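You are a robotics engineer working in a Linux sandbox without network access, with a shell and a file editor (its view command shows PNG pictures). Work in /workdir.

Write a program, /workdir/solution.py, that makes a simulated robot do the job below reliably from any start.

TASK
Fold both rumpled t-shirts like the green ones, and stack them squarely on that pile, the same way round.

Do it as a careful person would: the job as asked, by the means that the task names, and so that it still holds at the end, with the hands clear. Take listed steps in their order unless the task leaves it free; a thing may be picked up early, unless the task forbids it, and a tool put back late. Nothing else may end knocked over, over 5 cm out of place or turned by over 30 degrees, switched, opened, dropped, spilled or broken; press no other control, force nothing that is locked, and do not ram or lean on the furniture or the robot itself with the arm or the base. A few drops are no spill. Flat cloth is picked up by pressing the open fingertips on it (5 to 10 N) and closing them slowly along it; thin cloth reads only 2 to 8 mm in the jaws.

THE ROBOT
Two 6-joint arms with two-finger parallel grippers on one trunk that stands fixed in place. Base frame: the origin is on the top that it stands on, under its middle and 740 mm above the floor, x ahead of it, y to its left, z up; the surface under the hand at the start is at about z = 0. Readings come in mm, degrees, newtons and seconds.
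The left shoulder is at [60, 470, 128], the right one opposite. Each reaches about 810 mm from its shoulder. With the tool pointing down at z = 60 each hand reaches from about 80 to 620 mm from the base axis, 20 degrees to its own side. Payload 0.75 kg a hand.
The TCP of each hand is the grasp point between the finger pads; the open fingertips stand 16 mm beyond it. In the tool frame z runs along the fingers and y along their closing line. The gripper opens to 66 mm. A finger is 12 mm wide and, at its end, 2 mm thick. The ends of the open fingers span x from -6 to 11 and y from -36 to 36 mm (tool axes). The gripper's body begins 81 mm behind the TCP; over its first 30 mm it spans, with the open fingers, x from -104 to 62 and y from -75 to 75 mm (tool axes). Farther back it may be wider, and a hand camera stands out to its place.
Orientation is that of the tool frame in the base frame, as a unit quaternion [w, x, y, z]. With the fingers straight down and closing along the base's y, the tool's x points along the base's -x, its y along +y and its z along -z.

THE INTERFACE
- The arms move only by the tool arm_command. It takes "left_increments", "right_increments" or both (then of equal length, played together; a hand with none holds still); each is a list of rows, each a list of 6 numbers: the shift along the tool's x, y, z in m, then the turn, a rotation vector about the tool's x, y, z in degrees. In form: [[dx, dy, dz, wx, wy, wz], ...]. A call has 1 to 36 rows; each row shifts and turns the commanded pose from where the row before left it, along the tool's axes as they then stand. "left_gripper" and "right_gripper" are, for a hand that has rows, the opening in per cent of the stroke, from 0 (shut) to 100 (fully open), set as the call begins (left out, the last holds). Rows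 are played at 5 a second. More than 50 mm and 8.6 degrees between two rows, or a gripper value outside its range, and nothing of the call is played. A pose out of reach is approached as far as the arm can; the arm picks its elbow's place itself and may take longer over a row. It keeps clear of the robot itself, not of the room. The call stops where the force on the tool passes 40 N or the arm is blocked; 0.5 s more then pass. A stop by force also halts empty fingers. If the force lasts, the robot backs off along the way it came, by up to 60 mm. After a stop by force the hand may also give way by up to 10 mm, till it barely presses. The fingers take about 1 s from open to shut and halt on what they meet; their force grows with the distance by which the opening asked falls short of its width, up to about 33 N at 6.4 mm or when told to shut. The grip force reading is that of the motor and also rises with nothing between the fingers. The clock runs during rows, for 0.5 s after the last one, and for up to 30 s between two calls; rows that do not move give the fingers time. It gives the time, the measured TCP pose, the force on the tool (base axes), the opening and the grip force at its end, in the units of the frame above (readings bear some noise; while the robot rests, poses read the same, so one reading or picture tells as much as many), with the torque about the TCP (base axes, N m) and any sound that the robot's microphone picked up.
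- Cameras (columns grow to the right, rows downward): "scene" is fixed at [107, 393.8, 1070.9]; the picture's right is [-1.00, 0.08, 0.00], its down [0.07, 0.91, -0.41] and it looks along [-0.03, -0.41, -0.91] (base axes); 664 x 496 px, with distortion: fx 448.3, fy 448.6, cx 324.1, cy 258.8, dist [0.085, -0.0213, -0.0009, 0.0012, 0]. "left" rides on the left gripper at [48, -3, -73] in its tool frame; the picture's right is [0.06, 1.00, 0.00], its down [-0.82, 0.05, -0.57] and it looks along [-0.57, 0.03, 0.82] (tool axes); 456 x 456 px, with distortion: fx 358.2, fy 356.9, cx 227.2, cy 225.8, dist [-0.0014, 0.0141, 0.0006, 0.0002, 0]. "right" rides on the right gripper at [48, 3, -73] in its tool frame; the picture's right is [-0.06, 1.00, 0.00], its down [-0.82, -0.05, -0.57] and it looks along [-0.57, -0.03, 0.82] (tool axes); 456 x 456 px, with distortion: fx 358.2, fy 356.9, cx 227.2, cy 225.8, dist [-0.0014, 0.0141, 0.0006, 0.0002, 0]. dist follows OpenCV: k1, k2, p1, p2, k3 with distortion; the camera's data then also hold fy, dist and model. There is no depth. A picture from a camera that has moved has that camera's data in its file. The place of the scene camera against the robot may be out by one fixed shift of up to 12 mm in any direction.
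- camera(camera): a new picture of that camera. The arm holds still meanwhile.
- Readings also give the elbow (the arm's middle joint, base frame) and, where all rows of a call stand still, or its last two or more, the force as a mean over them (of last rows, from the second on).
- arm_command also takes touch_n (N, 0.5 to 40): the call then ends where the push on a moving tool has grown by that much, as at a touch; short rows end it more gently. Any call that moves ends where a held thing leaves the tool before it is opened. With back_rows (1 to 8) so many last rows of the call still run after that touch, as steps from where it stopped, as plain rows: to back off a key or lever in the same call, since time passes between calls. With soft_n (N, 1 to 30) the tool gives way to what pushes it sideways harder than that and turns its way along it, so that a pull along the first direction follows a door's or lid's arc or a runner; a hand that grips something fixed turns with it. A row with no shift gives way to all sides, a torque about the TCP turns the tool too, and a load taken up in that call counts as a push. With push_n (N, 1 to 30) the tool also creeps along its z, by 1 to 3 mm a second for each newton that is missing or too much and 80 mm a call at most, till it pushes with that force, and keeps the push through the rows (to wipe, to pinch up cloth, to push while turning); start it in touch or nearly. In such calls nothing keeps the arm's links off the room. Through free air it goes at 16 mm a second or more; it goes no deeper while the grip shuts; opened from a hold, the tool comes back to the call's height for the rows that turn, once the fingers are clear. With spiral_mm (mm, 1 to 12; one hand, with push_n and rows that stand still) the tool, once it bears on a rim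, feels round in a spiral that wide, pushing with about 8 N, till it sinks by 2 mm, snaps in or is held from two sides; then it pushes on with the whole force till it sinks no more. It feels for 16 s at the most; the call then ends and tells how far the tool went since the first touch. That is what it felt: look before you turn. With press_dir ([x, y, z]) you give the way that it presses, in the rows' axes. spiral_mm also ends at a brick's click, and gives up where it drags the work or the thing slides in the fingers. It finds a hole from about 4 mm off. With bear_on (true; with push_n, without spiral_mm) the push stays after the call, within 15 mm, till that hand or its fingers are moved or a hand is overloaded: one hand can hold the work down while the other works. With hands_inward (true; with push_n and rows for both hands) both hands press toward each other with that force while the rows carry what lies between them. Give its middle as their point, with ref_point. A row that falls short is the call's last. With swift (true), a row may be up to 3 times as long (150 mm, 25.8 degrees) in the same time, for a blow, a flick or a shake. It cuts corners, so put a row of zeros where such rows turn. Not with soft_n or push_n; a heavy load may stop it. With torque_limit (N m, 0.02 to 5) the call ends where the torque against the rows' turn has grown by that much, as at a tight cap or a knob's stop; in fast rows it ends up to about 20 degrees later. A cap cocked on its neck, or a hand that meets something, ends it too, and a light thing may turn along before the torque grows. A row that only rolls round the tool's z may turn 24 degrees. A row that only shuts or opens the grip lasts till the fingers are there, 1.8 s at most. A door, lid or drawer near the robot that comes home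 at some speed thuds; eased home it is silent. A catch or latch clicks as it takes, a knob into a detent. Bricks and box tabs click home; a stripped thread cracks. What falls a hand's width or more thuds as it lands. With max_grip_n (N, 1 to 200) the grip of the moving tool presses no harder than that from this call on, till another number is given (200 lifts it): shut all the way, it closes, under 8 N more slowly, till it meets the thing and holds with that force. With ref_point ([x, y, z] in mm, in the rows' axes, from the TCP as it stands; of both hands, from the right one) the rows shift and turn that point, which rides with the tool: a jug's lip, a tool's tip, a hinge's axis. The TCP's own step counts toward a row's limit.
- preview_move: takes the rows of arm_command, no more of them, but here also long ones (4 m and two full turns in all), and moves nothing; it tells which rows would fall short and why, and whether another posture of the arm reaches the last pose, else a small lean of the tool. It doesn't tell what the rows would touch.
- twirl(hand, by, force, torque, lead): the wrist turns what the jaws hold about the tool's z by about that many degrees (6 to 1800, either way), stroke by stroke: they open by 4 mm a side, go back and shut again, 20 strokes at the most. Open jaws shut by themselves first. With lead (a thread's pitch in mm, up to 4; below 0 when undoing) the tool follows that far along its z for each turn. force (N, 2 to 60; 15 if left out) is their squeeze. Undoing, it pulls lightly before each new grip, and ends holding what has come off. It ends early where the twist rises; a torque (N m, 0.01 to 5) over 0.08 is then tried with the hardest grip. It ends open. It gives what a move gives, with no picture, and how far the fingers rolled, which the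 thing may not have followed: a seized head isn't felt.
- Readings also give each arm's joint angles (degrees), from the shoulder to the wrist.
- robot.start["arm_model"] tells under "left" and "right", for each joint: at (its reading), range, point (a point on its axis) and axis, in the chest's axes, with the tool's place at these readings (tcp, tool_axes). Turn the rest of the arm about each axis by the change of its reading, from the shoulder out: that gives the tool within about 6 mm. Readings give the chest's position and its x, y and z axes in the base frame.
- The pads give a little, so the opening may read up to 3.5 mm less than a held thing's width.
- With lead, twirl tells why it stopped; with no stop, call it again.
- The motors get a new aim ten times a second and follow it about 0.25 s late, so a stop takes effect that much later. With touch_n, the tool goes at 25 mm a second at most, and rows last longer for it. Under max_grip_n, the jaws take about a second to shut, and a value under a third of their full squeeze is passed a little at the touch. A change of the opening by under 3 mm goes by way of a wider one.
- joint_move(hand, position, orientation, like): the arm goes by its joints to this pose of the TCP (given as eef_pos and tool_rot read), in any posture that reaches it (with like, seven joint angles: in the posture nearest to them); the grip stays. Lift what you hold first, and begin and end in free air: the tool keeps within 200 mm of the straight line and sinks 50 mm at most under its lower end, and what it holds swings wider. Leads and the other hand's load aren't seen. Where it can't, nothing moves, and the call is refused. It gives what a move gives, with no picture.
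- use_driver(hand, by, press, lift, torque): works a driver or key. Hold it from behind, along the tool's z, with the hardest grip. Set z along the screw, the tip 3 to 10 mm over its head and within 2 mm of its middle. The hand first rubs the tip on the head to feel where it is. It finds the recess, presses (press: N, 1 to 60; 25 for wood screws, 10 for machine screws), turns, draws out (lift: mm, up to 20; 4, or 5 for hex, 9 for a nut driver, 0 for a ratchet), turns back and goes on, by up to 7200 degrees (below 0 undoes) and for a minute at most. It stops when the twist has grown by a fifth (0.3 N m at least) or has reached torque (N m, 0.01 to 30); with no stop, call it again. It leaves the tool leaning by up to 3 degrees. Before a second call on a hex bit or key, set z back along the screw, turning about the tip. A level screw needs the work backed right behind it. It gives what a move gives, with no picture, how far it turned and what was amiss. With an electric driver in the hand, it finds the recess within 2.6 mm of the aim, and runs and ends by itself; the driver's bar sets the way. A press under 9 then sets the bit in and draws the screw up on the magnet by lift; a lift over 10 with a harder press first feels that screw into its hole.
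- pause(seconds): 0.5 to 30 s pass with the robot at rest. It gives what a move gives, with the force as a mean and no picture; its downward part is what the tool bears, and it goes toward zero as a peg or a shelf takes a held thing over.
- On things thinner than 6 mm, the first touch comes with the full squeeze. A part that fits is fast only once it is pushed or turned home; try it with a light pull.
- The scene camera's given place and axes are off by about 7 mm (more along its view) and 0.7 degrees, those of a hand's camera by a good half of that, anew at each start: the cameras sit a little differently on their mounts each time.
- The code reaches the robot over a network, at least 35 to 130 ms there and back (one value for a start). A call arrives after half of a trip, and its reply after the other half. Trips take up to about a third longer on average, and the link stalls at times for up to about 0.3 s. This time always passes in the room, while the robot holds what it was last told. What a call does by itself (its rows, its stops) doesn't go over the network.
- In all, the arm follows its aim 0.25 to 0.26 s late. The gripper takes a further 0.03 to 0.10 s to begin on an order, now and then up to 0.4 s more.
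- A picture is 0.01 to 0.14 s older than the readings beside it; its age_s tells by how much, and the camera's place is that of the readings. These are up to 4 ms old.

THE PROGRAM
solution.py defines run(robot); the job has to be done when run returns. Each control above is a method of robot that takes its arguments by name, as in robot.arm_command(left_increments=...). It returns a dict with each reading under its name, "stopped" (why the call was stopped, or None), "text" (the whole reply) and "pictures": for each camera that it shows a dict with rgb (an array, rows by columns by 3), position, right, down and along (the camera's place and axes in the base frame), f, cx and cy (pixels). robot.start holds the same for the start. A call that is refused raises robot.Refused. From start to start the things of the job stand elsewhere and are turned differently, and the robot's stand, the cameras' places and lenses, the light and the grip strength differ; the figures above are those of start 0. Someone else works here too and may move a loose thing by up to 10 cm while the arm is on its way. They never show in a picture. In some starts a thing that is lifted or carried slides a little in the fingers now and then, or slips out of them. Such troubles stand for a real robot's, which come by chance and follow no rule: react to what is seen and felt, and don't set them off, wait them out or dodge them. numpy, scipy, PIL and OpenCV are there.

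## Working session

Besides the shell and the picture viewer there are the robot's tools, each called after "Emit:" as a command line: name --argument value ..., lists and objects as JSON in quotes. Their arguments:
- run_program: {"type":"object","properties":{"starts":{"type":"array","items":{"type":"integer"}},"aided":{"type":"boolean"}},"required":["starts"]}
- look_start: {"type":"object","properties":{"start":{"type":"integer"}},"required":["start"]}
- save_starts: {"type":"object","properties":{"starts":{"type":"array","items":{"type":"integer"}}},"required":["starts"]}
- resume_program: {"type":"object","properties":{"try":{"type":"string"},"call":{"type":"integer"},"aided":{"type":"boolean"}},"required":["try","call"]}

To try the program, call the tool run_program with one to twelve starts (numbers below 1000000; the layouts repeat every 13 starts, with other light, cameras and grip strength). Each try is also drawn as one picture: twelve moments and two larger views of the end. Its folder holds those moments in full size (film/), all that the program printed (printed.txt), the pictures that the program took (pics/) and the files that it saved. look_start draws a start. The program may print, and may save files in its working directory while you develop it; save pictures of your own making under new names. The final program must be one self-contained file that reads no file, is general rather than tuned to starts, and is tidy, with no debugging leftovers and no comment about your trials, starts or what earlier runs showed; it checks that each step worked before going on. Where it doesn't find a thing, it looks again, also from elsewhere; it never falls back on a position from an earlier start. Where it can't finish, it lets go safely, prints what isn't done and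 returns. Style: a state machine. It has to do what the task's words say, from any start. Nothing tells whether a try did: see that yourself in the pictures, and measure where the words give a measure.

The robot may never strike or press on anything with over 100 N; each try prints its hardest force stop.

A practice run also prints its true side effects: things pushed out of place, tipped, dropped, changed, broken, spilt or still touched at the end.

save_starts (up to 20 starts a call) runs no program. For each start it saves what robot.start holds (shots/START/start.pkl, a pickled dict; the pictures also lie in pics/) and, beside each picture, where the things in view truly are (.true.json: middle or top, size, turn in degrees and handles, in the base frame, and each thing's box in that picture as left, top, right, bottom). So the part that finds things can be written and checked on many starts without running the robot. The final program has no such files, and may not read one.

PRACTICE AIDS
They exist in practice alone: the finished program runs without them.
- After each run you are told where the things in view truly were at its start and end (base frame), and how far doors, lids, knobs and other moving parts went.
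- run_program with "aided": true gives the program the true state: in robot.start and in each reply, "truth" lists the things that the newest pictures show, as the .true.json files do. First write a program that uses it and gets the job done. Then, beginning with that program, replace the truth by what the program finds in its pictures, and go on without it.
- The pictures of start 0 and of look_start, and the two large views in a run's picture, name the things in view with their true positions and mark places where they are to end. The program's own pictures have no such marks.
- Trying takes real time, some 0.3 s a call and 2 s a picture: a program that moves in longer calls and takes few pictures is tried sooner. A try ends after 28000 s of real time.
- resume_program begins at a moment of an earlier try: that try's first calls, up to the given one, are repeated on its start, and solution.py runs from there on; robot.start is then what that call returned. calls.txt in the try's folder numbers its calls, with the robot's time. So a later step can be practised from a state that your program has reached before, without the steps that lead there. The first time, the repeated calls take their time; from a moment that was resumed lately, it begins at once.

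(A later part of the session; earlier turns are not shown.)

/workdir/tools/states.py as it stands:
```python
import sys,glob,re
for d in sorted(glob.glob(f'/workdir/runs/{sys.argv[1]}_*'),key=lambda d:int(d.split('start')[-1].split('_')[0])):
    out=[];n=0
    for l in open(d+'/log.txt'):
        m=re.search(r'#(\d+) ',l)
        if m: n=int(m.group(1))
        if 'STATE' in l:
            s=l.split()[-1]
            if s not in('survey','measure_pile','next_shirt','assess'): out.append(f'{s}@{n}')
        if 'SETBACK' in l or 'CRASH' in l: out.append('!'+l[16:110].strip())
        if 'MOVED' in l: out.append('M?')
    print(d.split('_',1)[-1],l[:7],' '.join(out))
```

Emit:
run_program --starts '[60,61,62,63,64,65,66,67,68,69,70,71]'

```text
start 60: the program ran to its end; ended at 733 s after 516 calls; force stops 0; side effects: none; picture: runs/020_start60/film.png
truly, at the start (base frame, mm): yellow t-shirt middle [277.0, -397.0, 22.0], its own corners (two of the hem, then the upper outer ends) [[314.0, -389.0, 6.0], [328.0, -405.0, 2.0], [274.0, -341.0, 3.0], [330.0, -466.0, 1.0]], the middle of its top edge [231.0, -400.0, 4.0], 25% lying open; blue t-shirt middle [83.0, 235.0, 22.0], its own corners (two of the hem, then the upper outer ends) [[169.0, 243.0, 2.0], [88.0, 319.0, 1.0], [29.0, 305.0, 1.0], [185.0, 170.0, 1.0]], the middle of its top edge [22.0, 237.0, 2.0], 26% lying open; folded green t-shirt middle [350.0, 294.0, 30.0], turned 91.0 degrees; folded green t-shirt middle [344.0, 288.0, 10.0], turned 89.0 degrees
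truly, at the end (base frame, mm): yellow t-shirt middle [347.0, 288.0, 83.0], its own corners (two of the hem, then the upper outer ends) [[283.0, 257.0, 70.0], [290.0, 315.0, 62.0], [318.0, 269.0, 82.0], [301.0, 318.0, 70.0]], the middle of its top edge [258.0, 288.0, 61.0], 25% lying open; blue t-shirt middle [358.0, 292.0, 54.0], its own corners (two of the hem, then the upper outer ends) [[264.0, 264.0, 54.0], [276.0, 340.0, 55.0], [348.0, 266.0, 46.0], [344.0, 238.0, 59.0]], the middle of its top edge [281.0, 315.0, 48.0], 25% lying open; folded green t-shirt middle [348.0, 294.0, 30.0], turned 92.0 degrees; folded green t-shirt middle [342.0, 289.0, 10.0], turned 89.0 degrees; red plug middle [292.0, -699.0, 7.0], turned 0.0 degrees; black plug middle [339.0, -741.0, 6.0], turned 0.0 degrees

start 61: the program ran to its end; ended at 927 s after 636 calls; force stops 0; side effects: none; picture: runs/020_start61/film.png
truly, at the start (base frame, mm): yellow t-shirt middle [324.0, -480.0, 22.0], its own corners (two of the hem, then the upper outer ends) [[358.0, -464.0, 6.0], [376.0, -477.0, 2.0], [310.0, -425.0, 3.0], [390.0, -536.0, 1.0]], the middle of its top edge [279.0, -492.0, 4.0], 25% lying open; blue t-shirt middle [92.0, 243.0, 22.0], its own corners (two of the hem, then the upper outer ends) [[178.0, 228.0, 2.0], [119.0, 323.0, 1.0], [58.0, 324.0, 1.0], [174.0, 154.0, 1.0]], the middle of its top edge [33.0, 260.0, 2.0], 26% lying open; folded green t-shirt middle [350.0, 294.0, 30.0], turned 91.0 degrees; folded green t-shirt middle [344.0, 288.0, 10.0], turned 89.0 degrees; grey plug middle [433.0, -706.0, 6.0], turned 0.0 degrees
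truly, at the end (base frame, mm): yellow t-shirt middle [363.0, 285.0, 83.0], its own corners (two of the hem, then the upper outer ends) [[309.0, 253.0, 68.0], [288.0, 320.0, 76.0], [342.0, 282.0, 77.0], [416.0, 219.0, 76.0]], the middle of its top edge [280.0, 285.0, 59.0], 26% lying open; blue t-shirt middle [358.0, 287.0, 54.0], its own corners (two of the hem, then the upper outer ends) [[305.0, 257.0, 42.0], [280.0, 313.0, 50.0], [325.0, 308.0, 45.0], [354.0, 315.0, 67.0]], the middle of its top edge [267.0, 287.0, 42.0], 26% lying open; folded green t-shirt middle [349.0, 294.0, 30.0], turned 91.0 degrees; folded green t-shirt middle [343.0, 289.0, 10.0], turned 88.0 degrees

start 62: the program ran to its end; ended at 1113 s after 714 calls; force stops 1, the hardest at 40 N; side effects: none; picture: runs/020_start62/film.png
truly, at the start (base frame, mm): yellow t-shirt middle [341.0, -380.0, 22.0], its own corners (two of the hem, then the upper outer ends) [[376.0, -366.0, 6.0], [393.0, -380.0, 2.0], [330.0, -325.0, 3.0], [403.0, -441.0, 1.0]], the middle of its top edge [296.0, -389.0, 4.0], 25% lying open; blue t-shirt middle [36.0, 263.0, 22.0], its own corners (two of the hem, then the upper outer ends) [[119.0, 289.0, 2.0], [22.0, 347.0, 1.0], [-32.0, 320.0, 1.0], [149.0, 222.0, 1.0]], the middle of its top edge [-25.0, 252.0, 2.0], 25% lying open; folded green t-shirt middle [350.0, 294.0, 30.0], turned 91.0 degrees; folded green t-shirt middle [344.0, 288.0, 10.0], turned 89.0 degrees; red plug middle [292.0, -699.0, 7.0], turned 0.0 degrees; grey plug middle [433.0, -706.0, 6.0], turned 0.0 degrees; blue plug middle [386.0, -731.0, 7.0], turned 0.0 degrees; black plug middle [339.0, -741.0, 6.0], turned 0.0 degrees
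truly, at the end (base frame, mm): yellow t-shirt middle [286.0, -33.0, 4.0], its own corners (two of the hem, then the upper outer ends) [[115.0, 119.0, 26.0], [97.0, -160.0, 15.0], [379.0, -254.0, 10.0], [387.0, 113.0, 19.0]], the middle of its top edge [461.0, -34.0, 2.0], 93% lying open; blue t-shirt middle [361.0, 287.0, 56.0], its own corners (two of the hem, then the upper outer ends) [[269.0, 253.0, 49.0], [285.0, 341.0, 49.0], [346.0, 274.0, 49.0], [362.0, 338.0, 65.0]], the middle of its top edge [271.0, 287.0, 44.0], 26% lying open; folded green t-shirt middle [347.0, 294.0, 30.0], turned 92.0 degrees; folded green t-shirt middle [341.0, 288.0, 10.0], turned 89.0 degrees; red plug middle [292.0, -699.0, 7.0], turned 0.0 degrees; black plug middle [339.0, -741.0, 6.0], turned 0.0 degrees
Not done: only 1 of the 2 shirts folded and stacked.

start 63: the program ran to its end; ended at 1029 s after 696 calls; force stops 0; side effects: none; picture: runs/020_start63/film.png
truly, at the start (base frame, mm): yellow t-shirt middle [297.0, -391.0, 22.0], its own corners (two of the hem, then the upper outer ends) [[320.0, -361.0, 6.0], [342.0, -365.0, 2.0], [259.0, -349.0, 3.0], [382.0, -411.0, 1.0]], the middle of its top edge [263.0, -423.0, 4.0], 25% lying open; blue t-shirt middle [40.0, 232.0, 22.0], its own corners (two of the hem, then the upper outer ends) [[125.0, 253.0, 2.0], [32.0, 316.0, 1.0], [-24.0, 292.0, 1.0], [151.0, 184.0, 1.0]], the middle of its top edge [-20.0, 224.0, 2.0], 26% lying open; folded green t-shirt middle [350.0, 294.0, 30.0], turned 91.0 degrees; folded green t-shirt middle [344.0, 288.0, 10.0], turned 89.0 degrees; red plug middle [292.0, -699.0, 7.0], turned 0.0 degrees; grey plug middle [433.0, -706.0, 6.0], turned 0.0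 degrees; blue plug middle [386.0, -731.0, 7.0], turned 0.0 degrees; black plug middle [339.0, -741.0, 6.0], turned 0.0 degrees
truly, at the end (base frame, mm): yellow t-shirt middle [352.0, 291.0, 82.0], its own corners (two of the hem, then the upper outer ends) [[260.0, 239.0, 50.0], [281.0, 343.0, 70.0], [366.0, 269.0, 77.0], [359.0, 316.0, 86.0]], the middle of its top edge [262.0, 297.0, 48.0], 27% lying open; blue t-shirt middle [365.0, 298.0, 56.0], its own corners (two of the hem, then the upper outer ends) [[312.0, 301.0, 42.0], [293.0, 329.0, 53.0], [314.0, 304.0, 57.0], [406.0, 265.0, 61.0]], the middle of its top edge [265.0, 292.0, 46.0], 29% lying open; folded green t-shirt middle [348.0, 293.0, 30.0], turned 91.0 degrees; folded green t-shirt middle [342.0, 287.0, 10.0], turned 89.0 degrees; red plug middle [292.0, -699.0, 7.0], turned 0.0 degrees

start 64: the program ran to its end; ended at 1110 s after 723 calls; force stops 0; side effects: none; picture: runs/020_start64/film.png
truly, at the start (base frame, mm): yellow t-shirt middle [340.0, -459.0, 22.0], its own corners (two of the hem, then the upper outer ends) [[365.0, -432.0, 6.0], [387.0, -437.0, 2.0], [306.0, -414.0, 3.0], [422.0, -487.0, 1.0]], the middle of its top edge [303.0, -487.0, 4.0], 25% lying open; blue t-shirt middle [26.0, 257.0, 22.0], its own corners (two of the hem, then the upper outer ends) [[108.0, 283.0, 2.0], [12.0, 340.0, 1.0], [-42.0, 313.0, 1.0], [139.0, 216.0, 1.0]], the middle of its top edge [-35.0, 245.0, 2.0], 26% lying open; folded green t-shirt middle [350.0, 294.0, 30.0], turned 91.0 degrees; folded green t-shirt middle [344.0, 288.0, 10.0], turned 89.0 degrees
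truly, at the end (base frame, mm): yellow t-shirt middle [285.0, -77.0, 4.0], its own corners (two of the hem, then the upper outer ends) [[99.0, -203.0, 28.0], [112.0, 63.0, 16.0], [403.0, 134.0, 5.0], [369.0, -234.0, 17.0]], the middle of its top edge [459.0, -99.0, 2.0], 88% lying open; blue t-shirt middle [368.0, 307.0, 60.0], its own corners (two of the hem, then the upper outer ends) [[309.0, 289.0, 53.0], [306.0, 316.0, 53.0], [366.0, 348.0, 65.0], [393.0, 314.0, 54.0]], the middle of its top edge [280.0, 304.0, 42.0], 25% lying open; folded green t-shirt middle [349.0, 294.0, 30.0], turned 92.0 degrees; folded green t-shirt middle [343.0, 289.0, 10.0], turned 89.0 degrees; grey plug middle [433.0, -706.0, 6.0], turned 0.0 degrees; red plug middle [292.0, -699.0, 7.0], turned 0.0 degrees; blue plug middle [386.0, -731.0, 7.0], turned 0.0 degrees; black plug middle [339.0, -741.0, 6.0], turned 0.0 degrees
Not done: only 1 of the 2 shirts folded and stacked.

start 65: the program ran to its end; ended at 1087 s after 758 calls; force stops 1, the hardest at 40 N; side effects: none; picture: runs/020_start65/film.png
truly, at the start (base frame, mm): yellow t-shirt middle [265.0, -373.0, 22.0], its own corners (two of the hem, then the upper outer ends) [[300.0, -359.0, 6.0], [317.0, -372.0, 2.0], [253.0, -318.0, 3.0], [328.0, -432.0, 1.0]], the middle of its top edge [220.0, -383.0, 4.0], 25% lying open; blue t-shirt middle [33.0, 242.0, 22.0], its own corners (two of the hem, then the upper outer ends) [[116.0, 265.0, 2.0], [22.0, 325.0, 1.0], [-33.0, 300.0, 1.0], [144.0, 197.0, 1.0]], the middle of its top edge [-28.0, 232.0, 2.0], 25% lying open; folded green t-shirt middle [350.0, 294.0, 30.0], turned 91.0 degrees; folded green t-shirt middle [344.0, 289.0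, 10.0], turned 89.0 degrees
truly, at the end (base frame, mm): yellow t-shirt middle [357.0, 284.0, 82.0], its own corners (two of the hem, then the upper outer ends) [[282.0, 249.0, 73.0], [294.0, 325.0, 81.0], [359.0, 348.0, 75.0], [340.0, 257.0, 90.0]], the middle of its top edge [274.0, 277.0, 53.0], 25% lying open; blue t-shirt middle [360.0, 286.0, 54.0], its own corners (two of the hem, then the upper outer ends) [[269.0, 253.0, 47.0], [276.0, 331.0, 53.0], [311.0, 322.0, 45.0], [399.0, 302.0, 46.0]], the middle of its top edge [271.0, 282.0, 44.0], 26% lying open; folded green t-shirt middle [348.0, 295.0, 30.0], turned 91.0 degrees; folded green t-shirt middle [342.0, 290.0, 10.0], turned 88.0 degrees

start 66: the program ran to its end; ended at 636 s after 458 calls; force stops 1, the hardest at 40 N; side effects: none; picture: runs/020_start66/film.png
truly, at the start (base frame, mm): yellow t-shirt middle [287.0, -356.0, 22.0], its own corners (two of the hem, then the upper outer ends) [[317.0, -332.0, 6.0], [337.0, -341.0, 2.0], [261.0, -305.0, 3.0], [364.0, -396.0, 1.0]], the middle of its top edge [246.0, -377.0, 4.0], 25% lying open; blue t-shirt middle [74.0, 215.0, 22.0], its own corners (two of the hem, then the upper outer ends) [[157.0, 189.0, 2.0], [110.0, 291.0, 1.0], [51.0, 300.0, 1.0], [143.0, 116.0, 1.0]], the middle of its top edge [18.0, 240.0, 2.0], 26% lying open; folded green t-shirt middle [350.0, 294.0, 30.0], turned 91.0 degrees; folded green t-shirt middle [344.0, 289.0, 10.0], turned 89.0 degrees; red plug middle [292.0, -698.0, 7.0], turned 0.0 degrees; blue plug middle [386.0, -730.0, 7.0], turned 0.0 degrees; black plug middle [339.0, -740.0, 6.0], turned 0.0 degrees
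truly, at the end (base frame, mm): yellow t-shirt middle [360.0, 301.0, 84.0], its own corners (two of the hem, then the upper outer ends) [[313.0, 267.0, 60.0], [277.0, 342.0, 69.0], [326.0, 305.0, 76.0], [348.0, 342.0, 83.0]], the middle of its top edge [283.0, 285.0, 54.0], 25% lying open; blue t-shirt middle [357.0, 293.0, 54.0], its own corners (two of the hem, then the upper outer ends) [[274.0, 270.0, 51.0], [288.0, 338.0, 52.0], [354.0, 282.0, 53.0], [355.0, 312.0, 49.0]], the middle of its top edge [268.0, 287.0, 45.0], 25% lying open; folded green t-shirt middle [348.0, 294.0, 30.0], turned 92.0 degrees; folded green t-shirt middle [342.0, 288.0, 10.0], turned 89.0 degrees; grey plug middle [433.0, -705.0, 6.0], turned 0.0 degrees; red plug middle [292.0, -698.0, 7.0], turned 0.0 degrees; blue plug middle [386.0, -730.0, 7.0], turned 0.0 degrees; black plug middle [339.0, -740.0, 6.0], turned 0.0 degrees

start 67: the program ran to its end; ended at 1113 s after 754 calls; force stops 0; side effects: none; picture: runs/020_start67/film.png
truly, at the start (base frame, mm): yellow t-shirt middle [377.0, -374.0, 22.0], its own corners (two of the hem, then the upper outer ends) [[409.0, -353.0, 6.0], [428.0, -363.0, 2.0], [355.0, -322.0, 3.0], [451.0, -420.0, 1.0]], the middle of its top edge [335.0, -393.0, 4.0], 25% lying open; blue t-shirt middle [82.0, 243.0, 22.0], its own corners (two of the hem, then the upper outer ends) [[167.0, 226.0, 2.0], [110.0, 322.0, 1.0], [49.0, 324.0, 1.0], [163.0, 153.0, 1.0]], the middle of its top edge [24.0, 261.0, 2.0], 25% lying open; folded green t-shirt middle [350.0, 294.0, 30.0], turned 91.0 degrees; folded green t-shirt middle [344.0, 289.0, 10.0], turned 89.0 degrees; red plug middle [292.0, -698.0, 7.0], turned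 0.0 degrees; grey plug middle [433.0, -705.0, 6.0], turned 0.0 degrees; black plug middle [339.0, -740.0, 6.0], turned 0.0 degrees
truly, at the end (base frame, mm): yellow t-shirt middle [268.0, -87.0, 13.0], its own corners (two of the hem, then the upper outer ends) [[209.0, -118.0, 8.0], [188.0, -74.0, 9.0], [239.0, -106.0, 8.0], [229.0, -61.0, 12.0]], the middle of its top edge [177.0, -127.0, 2.0], 29% lying open; blue t-shirt middle [354.0, 282.0, 56.0], its own corners (two of the hem, then the upper outer ends) [[272.0, 263.0, 47.0], [269.0, 315.0, 48.0], [339.0, 277.0, 48.0], [371.0, 269.0, 72.0]], the middle of its top edge [265.0, 286.0, 43.0], 25% lying open; folded green t-shirt middle [348.0, 295.0, 30.0], turned 92.0 degrees; folded green t-shirt middle [342.0, 290.0, 10.0], turned 89.0 degrees; red plug middle [292.0, -698.0, 7.0], turned 0.0 degrees; blue plug middle [386.0, -730.0, 7.0], turned 0.0 degrees; black plug middle [339.0, -740.0, 6.0], turned 0.0 degrees
Not done: only 1 of the 2 shirts folded and stacked.

start 68: the program ran to its end; ended at 1110 s after 760 calls; force stops 0; side effects: none; picture: runs/020_start68/film.png
truly, at the start (base frame, mm): yellow t-shirt middle [385.0, -447.0, 22.0], its own corners (two of the hem, then the upper outer ends) [[417.0, -427.0, 6.0], [436.0, -437.0, 2.0], [364.0, -395.0, 3.0], [458.0, -494.0, 1.0]], the middle of its top edge [342.0, -465.0, 4.0], 25% lying open; blue t-shirt middle [88.0, 241.0, 22.0], its own corners (two of the hem, then the upper outer ends) [[175.0, 244.0, 2.0], [97.0, 325.0, 1.0], [38.0, 314.0, 1.0], [186.0, 171.0, 1.0]], the middle of its top edge [27.0, 246.0, 2.0], 25% lying open; folded green t-shirt middle [350.0, 294.0, 30.0], turned 91.0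 degrees; folded green t-shirt middle [344.0, 288.0, 10.0], turned 89.0 degrees; red plug middle [292.0, -699.0, 7.0], turned 0.0 degrees
truly, at the end (base frame, mm): yellow t-shirt middle [307.0, -86.0, 14.0], its own corners (two of the hem, then the upper outer ends) [[240.0, -149.0, 17.0], [216.0, -77.0, 8.0], [300.0, -48.0, 6.0], [325.0, -70.0, 21.0]], the middle of its top edge [216.0, -122.0, 17.0], 29% lying open; blue t-shirt middle [352.0, 296.0, 58.0], its own corners (two of the hem, then the upper outer ends) [[269.0, 276.0, 53.0], [299.0, 363.0, 52.0], [320.0, 308.0, 56.0], [344.0, 272.0, 54.0]], the middle of its top edge [265.0, 305.0, 45.0], 25% lying open; folded green t-shirt middle [349.0, 294.0, 30.0], turned 91.0 degrees; folded green t-shirt middle [343.0, 289.0, 10.0], turned 88.0 degrees; red plug middle [292.0, -699.0, 7.0], turned 0.0 degrees; black plug middle [339.0, -741.0, 6.0], turned 0.0 degrees
Not done: only 1 of the 2 shirts folded and stacked.
Not done: a stacked shirt is not folded square.

start 69: the program ran to its end; ended at 601 s after 433 calls; force stops 0; side effects: none; picture: runs/020_start69/film.png
truly, at the start (base frame, mm): yellow t-shirt middle [330.0, -370.0, 22.0], its own corners (two of the hem, then the upper outer ends) [[353.0, -340.0, 6.0], [375.0, -343.0, 2.0], [292.0, -329.0, 3.0], [415.0, -389.0, 1.0]], the middle of its top edge [296.0, -402.0, 4.0], 25% lying open; blue t-shirt middle [41.0, 238.0, 22.0], its own corners (two of the hem, then the upper outer ends) [[127.0, 253.0, 2.0], [38.0, 322.0, 1.0], [-19.0, 302.0, 1.0], [149.0, 183.0, 1.0]], the middle of its top edge [-20.0, 234.0, 2.0], 25% lying open; folded green t-shirt middle [350.0, 294.0, 30.0], turned 91.0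 degrees; folded green t-shirt middle [344.0, 288.0, 10.0], turned 89.0 degrees
truly, at the end (base frame, mm): yellow t-shirt middle [365.0, 301.0, 82.0], its own corners (two of the hem, then the upper outer ends) [[285.0, 279.0, 56.0], [283.0, 324.0, 71.0], [340.0, 318.0, 74.0], [392.0, 294.0, 95.0]], the middle of its top edge [279.0, 300.0, 62.0], 25% lying open; blue t-shirt middle [360.0, 293.0, 53.0], its own corners (two of the hem, then the upper outer ends) [[292.0, 266.0, 56.0], [281.0, 321.0, 49.0], [324.0, 336.0, 52.0], [364.0, 316.0, 58.0]], the middle of its top edge [265.0, 286.0, 43.0], 27% lying open; folded green t-shirt middle [349.0, 295.0, 30.0], turned 91.0 degrees; folded green t-shirt middle [343.0, 289.0, 10.0], turned 88.0 degrees; grey plug middle [433.0, -706.0, 6.0], turned 0.0 degrees; red plug middle [292.0, -699.0, 7.0], turned 0.0 degrees; blue plug middle [386.0, -731.0, 7.0], turned 0.0 degrees; black plug middle [339.0, -741.0, 6.0], turned 0.0 degrees

start 70: the program ran to its end; ended at 1114 s after 753 calls; force stops 2, the hardest at 40 N; side effects: none; picture: runs/020_start70/film.png
truly, at the start (base frame, mm): yellow t-shirt middle [312.0, -364.0, 22.0], its own corners (two of the hem, then the upper outer ends) [[346.0, -347.0, 6.0], [364.0, -359.0, 2.0], [296.0, -310.0, 3.0], [380.0, -418.0, 1.0]], the middle of its top edge [268.0, -378.0, 4.0], 25% lying open; blue t-shirt middle [85.0, 235.0, 22.0], its own corners (two of the hem, then the upper outer ends) [[172.0, 228.0, 2.0], [104.0, 318.0, 1.0], [44.0, 313.0, 1.0], [175.0, 154.0, 1.0]], the middle of its top edge [25.0, 248.0, 2.0], 25% lying open; folded green t-shirt middle [350.0, 294.0, 30.0], turned 91.0 degrees; folded green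 t-shirt middle [344.0, 288.0, 10.0], turned 89.0 degrees; red plug middle [292.0, -699.0, 7.0], turned 0.0 degrees
truly, at the end (base frame, mm): yellow t-shirt middle [245.0, -108.0, 7.0], its own corners (two of the hem, then the upper outer ends) [[69.0, -211.0, 22.0], [45.0, -129.0, 16.0], [340.0, -119.0, 14.0], [341.0, -41.0, 9.0]], the middle of its top edge [410.0, -52.0, 2.0], 52% lying open; blue t-shirt middle [362.0, 305.0, 55.0], its own corners (two of the hem, then the upper outer ends) [[275.0, 252.0, 49.0], [281.0, 354.0, 56.0], [357.0, 281.0, 46.0], [339.0, 330.0, 51.0]], the middle of its top edge [272.0, 299.0, 46.0], 28% lying open; folded green t-shirt middle [348.0, 295.0, 30.0], turned 92.0 degrees; folded green t-shirt middle [342.0, 289.0, 10.0], turned 89.0 degrees; grey plug middle [433.0, -706.0, 6.0], turned 0.0 degrees; red plug middle [292.0, -699.0, 7.0], turned 0.0 degrees; blue plug middle [386.0, -731.0, 7.0], turned 0.0 degrees; black plug middle [339.0, -741.0, 6.0], turned 0.0 degrees
Not done: only 1 of the 2 shirts folded and stacked.

start 71: the program ran to its end; ended at 952 s after 685 calls; force stops 0; side effects: none; picture: runs/020_start71/film.png
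truly, at the start (base frame, mm): yellow t-shirt middle [303.0, -458.0, 22.0], its own corners (two of the hem, then the upper outer ends) [[337.0, -441.0, 6.0], [355.0, -454.0, 2.0], [289.0, -403.0, 3.0], [369.0, -514.0, 1.0]], the middle of its top edge [259.0, -470.0, 4.0], 25% lying open; blue t-shirt middle [86.0, 204.0, 22.0], its own corners (two of the hem, then the upper outer ends) [[170.0, 183.0, 2.0], [118.0, 282.0, 1.0], [58.0, 287.0, 1.0], [161.0, 110.0, 1.0]], the middle of its top edge [29.0, 226.0, 2.0], 26% lying open; folded green t-shirt middle [350.0, 294.0, 30.0], turned 91.0 degrees; folded green t-shirt middle [344.0, 289.0, 10.0], turned 89.0 degrees
truly, at the end (base frame, mm): yellow t-shirt middle [362.0, 291.0, 81.0], its own corners (two of the hem, then the upper outer ends) [[325.0, 264.0, 67.0], [280.0, 338.0, 71.0], [339.0, 274.0, 91.0], [386.0, 257.0, 79.0]], the middle of its top edge [287.0, 284.0, 57.0], 26% lying open; blue t-shirt middle [362.0, 289.0, 53.0], its own corners (two of the hem, then the upper outer ends) [[283.0, 264.0, 48.0], [302.0, 320.0, 49.0], [337.0, 302.0, 45.0], [354.0, 236.0, 56.0]], the middle of its top edge [269.0, 279.0, 42.0], 29% lying open; folded green t-shirt middle [349.0, 295.0, 30.0], turned 91.0 degrees; folded green t-shirt middle [342.0, 290.0, 10.0], turned 88.0 degrees
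Not done: only 1 of the 2 shirts folded and stacked.
Not done: a hand caught no cloth.
```

```bash
cd /workdir && ls runs | tail -20 && wc -l src/*.py && python3 tools/states.py 020
```

```text
019_start52
019_start53
019_start54
019_start55
019_start56
019_start57
019_start58
019_start59
020_start60
020_start61
020_start62
020_start63
020_start64
020_start65
020_start66
020_start67
020_start68
020_start69
020_start70
020_start71
    55 src/a_head.py
   278 src/b_arms.py
   268 src/c_vision.py
   227 src/d_shape.py
    65 src/dbg.py
    27 src/e1.py
    19 src/e2.py
    18 src/e3.py
    68 src/e4.py
   245 src/e_hands.py
   585 src/f_job.py
    66 src/lib0.py
    16 src/r13.py
    20 src/x1.py
  1957 total
start60 [ 6471] make_room@17 make_room@28 unfurl@31 open_out@65 spread@81 fold_side@100 fold_side@117 swing_strip@135 fold_in_half@146 aim_at_pile@165 stack@171 check_stack@202 make_room@205 unfurl@207 open_out@240 open_out@256 spread@272 open_out@291 spread@307 open_out@326 spread@342 fold_side@361 fold_side@378 swing_strip@396 fold_in_half@407 !Missed('a hand caught no cloth') recover@420 fold_in_half@423 !Missed('a hand caught no cloth') recover@436 fold_in_half@439 !Missed('a hand caught no cloth') recover@452 fold_in_half@455 aim_at_pile@474 stack@480 check_stack@511 finish@514
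start61 [ 7687] make_room@14 unfurl@20 open_out@53 open_out@69 spread@85 open_out@104 spread@120 fold_side@139 fold_side@156 swing_strip@174 fold_in_half@185 aim_at_pile@204 stack@210 check_stack@241 unfurl@248 open_out@284 spread@300 fold_side@319 fold_side@336 swing_strip@355 fold_in_half@366 aim_at_pile@385 stack@391 check_stack@422 make_room@425 unfurl@429 open_out@463 open_out@479 !Missed('a hand caught no cloth') recover@489 open_out@494 spread@510 fold_side@529 fold_side@546 swing_strip@564 fold_in_half@575 aim_at_pile@594 stack@600 check_stack@631 finish@634
start62 [ 8587] make_room@16 make_room@27 unfurl@30 open_out@75 spread@91 open_out@110 spread@126 fold_side@145 fold_side@162 swing_strip@180 fold_in_half@191 !Missed('a hand caught no cloth') recover@204 fold_in_half@207 !Missed('a hand caught no cloth') recover@220 fold_in_half@223 aim_at_pile@242 stack@248 check_stack@279 unfurl@286 unfurl@335 open_out@380 open_out@397 !Missed('a hand caught no cloth') recover@407 open_out@412 spread@428 open_out@447 spread@463 fold_side@482 fold_side@499 swing_strip@517 fold_in_half@528 aim_at_pile@547 stack@553 check_stack@585 make_room@588 unfurl@590 open_out@612 open_out@629 spread@645 !Blocked('stopped in row 13 (right hand): the force on the tool passed its limit at 40 N (the r recover@653 unfurl@659 open_out@681 open_out@698 finish@712
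start63 [ 7899] make_room@14 make_room@25 unfurl@28 !Missed('the shirt has been moved') recover@39 unfurl@46 open_out@79 spread@95 fold_side@114 fold_side@131 swing_strip@150 fold_in_half@161 aim_at_pile@180 stack@186 check_stack@217 unfurl@224 open_out@261 open_out@278 spread@295 open_out@314 spread@330 fold_side@349 fold_side@366 swing_strip@384 fold_in_half@395 aim_at_pile@414 stack@420 check_stack@451 make_room@454 unfurl@456 open_out@490 open_out@506 spread@522 open_out@541 spread@557 fold_side@576 fold_side@593 swing_strip@611 fold_in_half@622 !Blocked('stopped in row 5 (right hand): the held thing left the tool; the commanded pose is no recover@632 fold_in_half@635 aim_at_pile@654 stack@660 check_stack@691 finish@694
start64 [ 9064] make_room@16 unfurl@19 unfurl@53 unfurl@87 open_out@121 open_out@138 open_out@154 spread@170 open_out@189 !Missed('a hand caught no cloth') recover@199 open_out@204 unfurl@204 open_out@226 open_out@243 spread@259 fold_side@278 fold_side@295 swing_strip@313 fold_in_half@324 aim_at_pile@344 stack@350 unfurl@352 open_out@385 spread@401 fold_side@420 fold_side@437 swing_strip@455 fold_in_half@466 aim_at_pile@485 stack@491 check_stack@522 make_room@525 unfurl@527 open_out@549 open_out@565 spread@581 fold_side@600 fold_side@617 swing_strip@635 fold_in_half@646 aim_at_pile@666 stack@672 unfurl@674 open_out@707 finish@721
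start65 [ 8955] make_room@14 make_room@25 unfurl@28 open_out@72 spread@88 fold_side@107 fold_side@124 swing_strip@143 fold_in_half@154 aim_at_pile@173 stack@179 unfurl@181 open_out@215 spread@231 fold_side@250 fold_side@267 swing_strip@286 fold_in_half@297 aim_at_pile@316 stack@322 check_stack@354 unfurl@361 open_out@397 open_out@413 spread@429 fold_side@448 fold_side@465 swing_strip@484 fold_in_half@494 aim_at_pile@513 stack@519 check_stack@550 make_room@553 unfurl@555 open_out@600 open_out@616 spread@632 fold_side@651 fold_side@668 swing_strip@686 fold_in_half@697 aim_at_pile@716 stack@722 check_stack@753 finish@756
start66 [ 5357] make_room@16 make_room@27 unfurl@30 open_out@63 spread@79 fold_side@98 fold_side@115 swing_strip@133 fold_in_half@144 aim_at_pile@164 stack@170 check_stack@201 make_room@204 unfurl@206 open_out@229 spread@246 open_out@246 spread@262 !Blocked('stopped in row 11 (left hand): the force on the tool passed its limit at 40 N (the re recover@270 unfurl@276 open_out@298 open_out@315 spread@331 fold_side@350 fold_side@367 swing_strip@385 fold_in_half@396 aim_at_pile@416 stack@422 check_stack@453 finish@456
start67 [ 8453] make_room@16 make_room@27 unfurl@30 open_out@64 !Missed('a hand caught no cloth') recover@73 open_out@78 open_out@94 open_out@110 !Missed('a hand caught no cloth') recover@119 open_out@124 unfurl@124 open_out@157 open_out@173 spread@189 fold_side@208 fold_side@225 swing_strip@243 fold_in_half@254 aim_at_pile@273 stack@279 check_stack@310 unfurl@319 open_out@370 spread@386 fold_side@405 fold_side@422 swing_strip@440 fold_in_half@451 aim_at_pile@470 stack@476 check_stack@507 make_room@510 unfurl@512 open_out@546 open_out@562 spread@578 open_out@597 !Blocked('stopped in row 14 (left hand): the held thing left the tool; the commanded pose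 is no recover@607 unfurl@614 open_out@636 open_out@652 spread@668 fold_side@687 fold_side@704 swing_strip@722 fold_in_half@733 finish@752
start68 [ 8182] make_room@14 unfurl@17 open_out@50 open_out@66 spread@82 fold_side@101 fold_side@118 swing_strip@136 fold_in_half@147 aim_at_pile@166 stack@172 check_stack@203 unfurl@212 open_out@252 open_out@268 spread@284 fold_side@303 fold_side@320 swing_strip@338 fold_in_half@348 aim_at_pile@367 stack@373 unfurl@375 open_out@408 spread@424 fold_side@444 fold_side@461 swing_strip@479 fold_in_half@490 aim_at_pile@509 stack@515 check_stack@546 make_room@549 unfurl@551 open_out@584 open_out@601 spread@617 open_out@636 spread@652 fold_side@671 fold_side@688 swing_strip@706 fold_in_half@717 !Missed('a hand caught no cloth') recover@730 fold_in_half@733 aim_at_pile@752 finish@758
start69 [ 5180] make_room@16 make_room@27 unfurl@30 open_out@64 spread@80 open_out@99 spread@115 fold_side@134 fold_side@151 swing_strip@169 fold_in_half@179 aim_at_pile@198 stack@204 check_stack@235 make_room@238 unfurl@240 open_out@273 open_out@290 spread@306 fold_side@325 fold_side@342 swing_strip@361 fold_in_half@372 aim_at_pile@391 stack@397 check_stack@428 finish@431
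start70 [ 8931] make_room@16 make_room@27 unfurl@30 open_out@64 open_out@80 unfurl@96 !Missed('the shirt has been moved') recover@98 unfurl@103 !Blocked('stopped in row 17 (right hand): the force on the tool passed its limit at 40 N (the r recover@121 !Blocked('stopped in row 3 (right hand): the force on the tool passed its limit at 40 N (the re recover@124 unfurl@130 open_out@174 spread@190 open_out@209 !Missed('a hand caught no cloth') recover@219 open_out@224 spread@241 fold_side@260 fold_side@277 swing_strip@295 fold_in_half@306 aim_at_pile@326 stack@332 check_stack@363 make_room@366 unfurl@368 open_out@401 open_out@417 open_out@434 spread@450 open_out@469 spread@486 fold_side@505 fold_side@522 swing_strip@540 fold_in_half@550 !Missed('a hand caught no cloth') recover@563 fold_in_half@566 !Missed('a hand caught no cloth') recover@579 fold_in_half@582 !Missed('a hand caught no cloth') recover@595 fold_in_half@598 !Missed('a hand caught no cloth') recover@611 open_out@616 unfurl@616 open_out@650 open_out@667 spread@684 fold_side@704 fold_side@722 swing_strip@740 finish@751
start71 [ 7669] make_room@14 unfurl@20 open_out@53 spread@70 open_out@89 spread@105 fold_side@124 fold_side@141 swing_strip@159 fold_in_half@170 aim_at_pile@189 stack@195 check_stack@226 make_room@229 unfurl@233 open_out@267 open_out@283 spread@299 open_out@318 spread@334 fold_side@353 fold_side@370 swing_strip@388 fold_in_half@399 aim_at_pile@418 stack@424 check_stack@455 unfurl@460 !Missed('a hand caught no cloth') recover@469 unfurl@474 !Missed('a hand caught no cloth') recover@483 unfurl@488 !Missed('a hand caught no cloth') recover@497 unfurl@502 !Setback('the cloth slipped from the left hand') recover@510 unfurl@515 !Missed('a hand caught no cloth') recover@524 unfurl@529 !Missed('a hand caught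 no cloth') recover@538 unfurl@543 !Setback("the shirt's far tip is not to be seen") recover@554 unfurl@560 !Missed('a hand caught no cloth') recover@569 unfurl@574 !Missed('a hand caught no cloth') recover@583 unfurl@588 !Missed('a hand caught no cloth') recover@597 unfurl@602 !Missed('a hand caught no cloth') recover@611 unfurl@616 !Missed('a hand caught no cloth') recover@625 unfurl@630 !Missed('a hand caught no cloth') recover@639 unfurl@644 !Missed('a hand caught no cloth') recover@653 unfurl@658 !Setback('the cloth slipped from the left hand') recover@666 unfurl@671 !Missed('a hand caught no cloth') recover@680 finish@683
```

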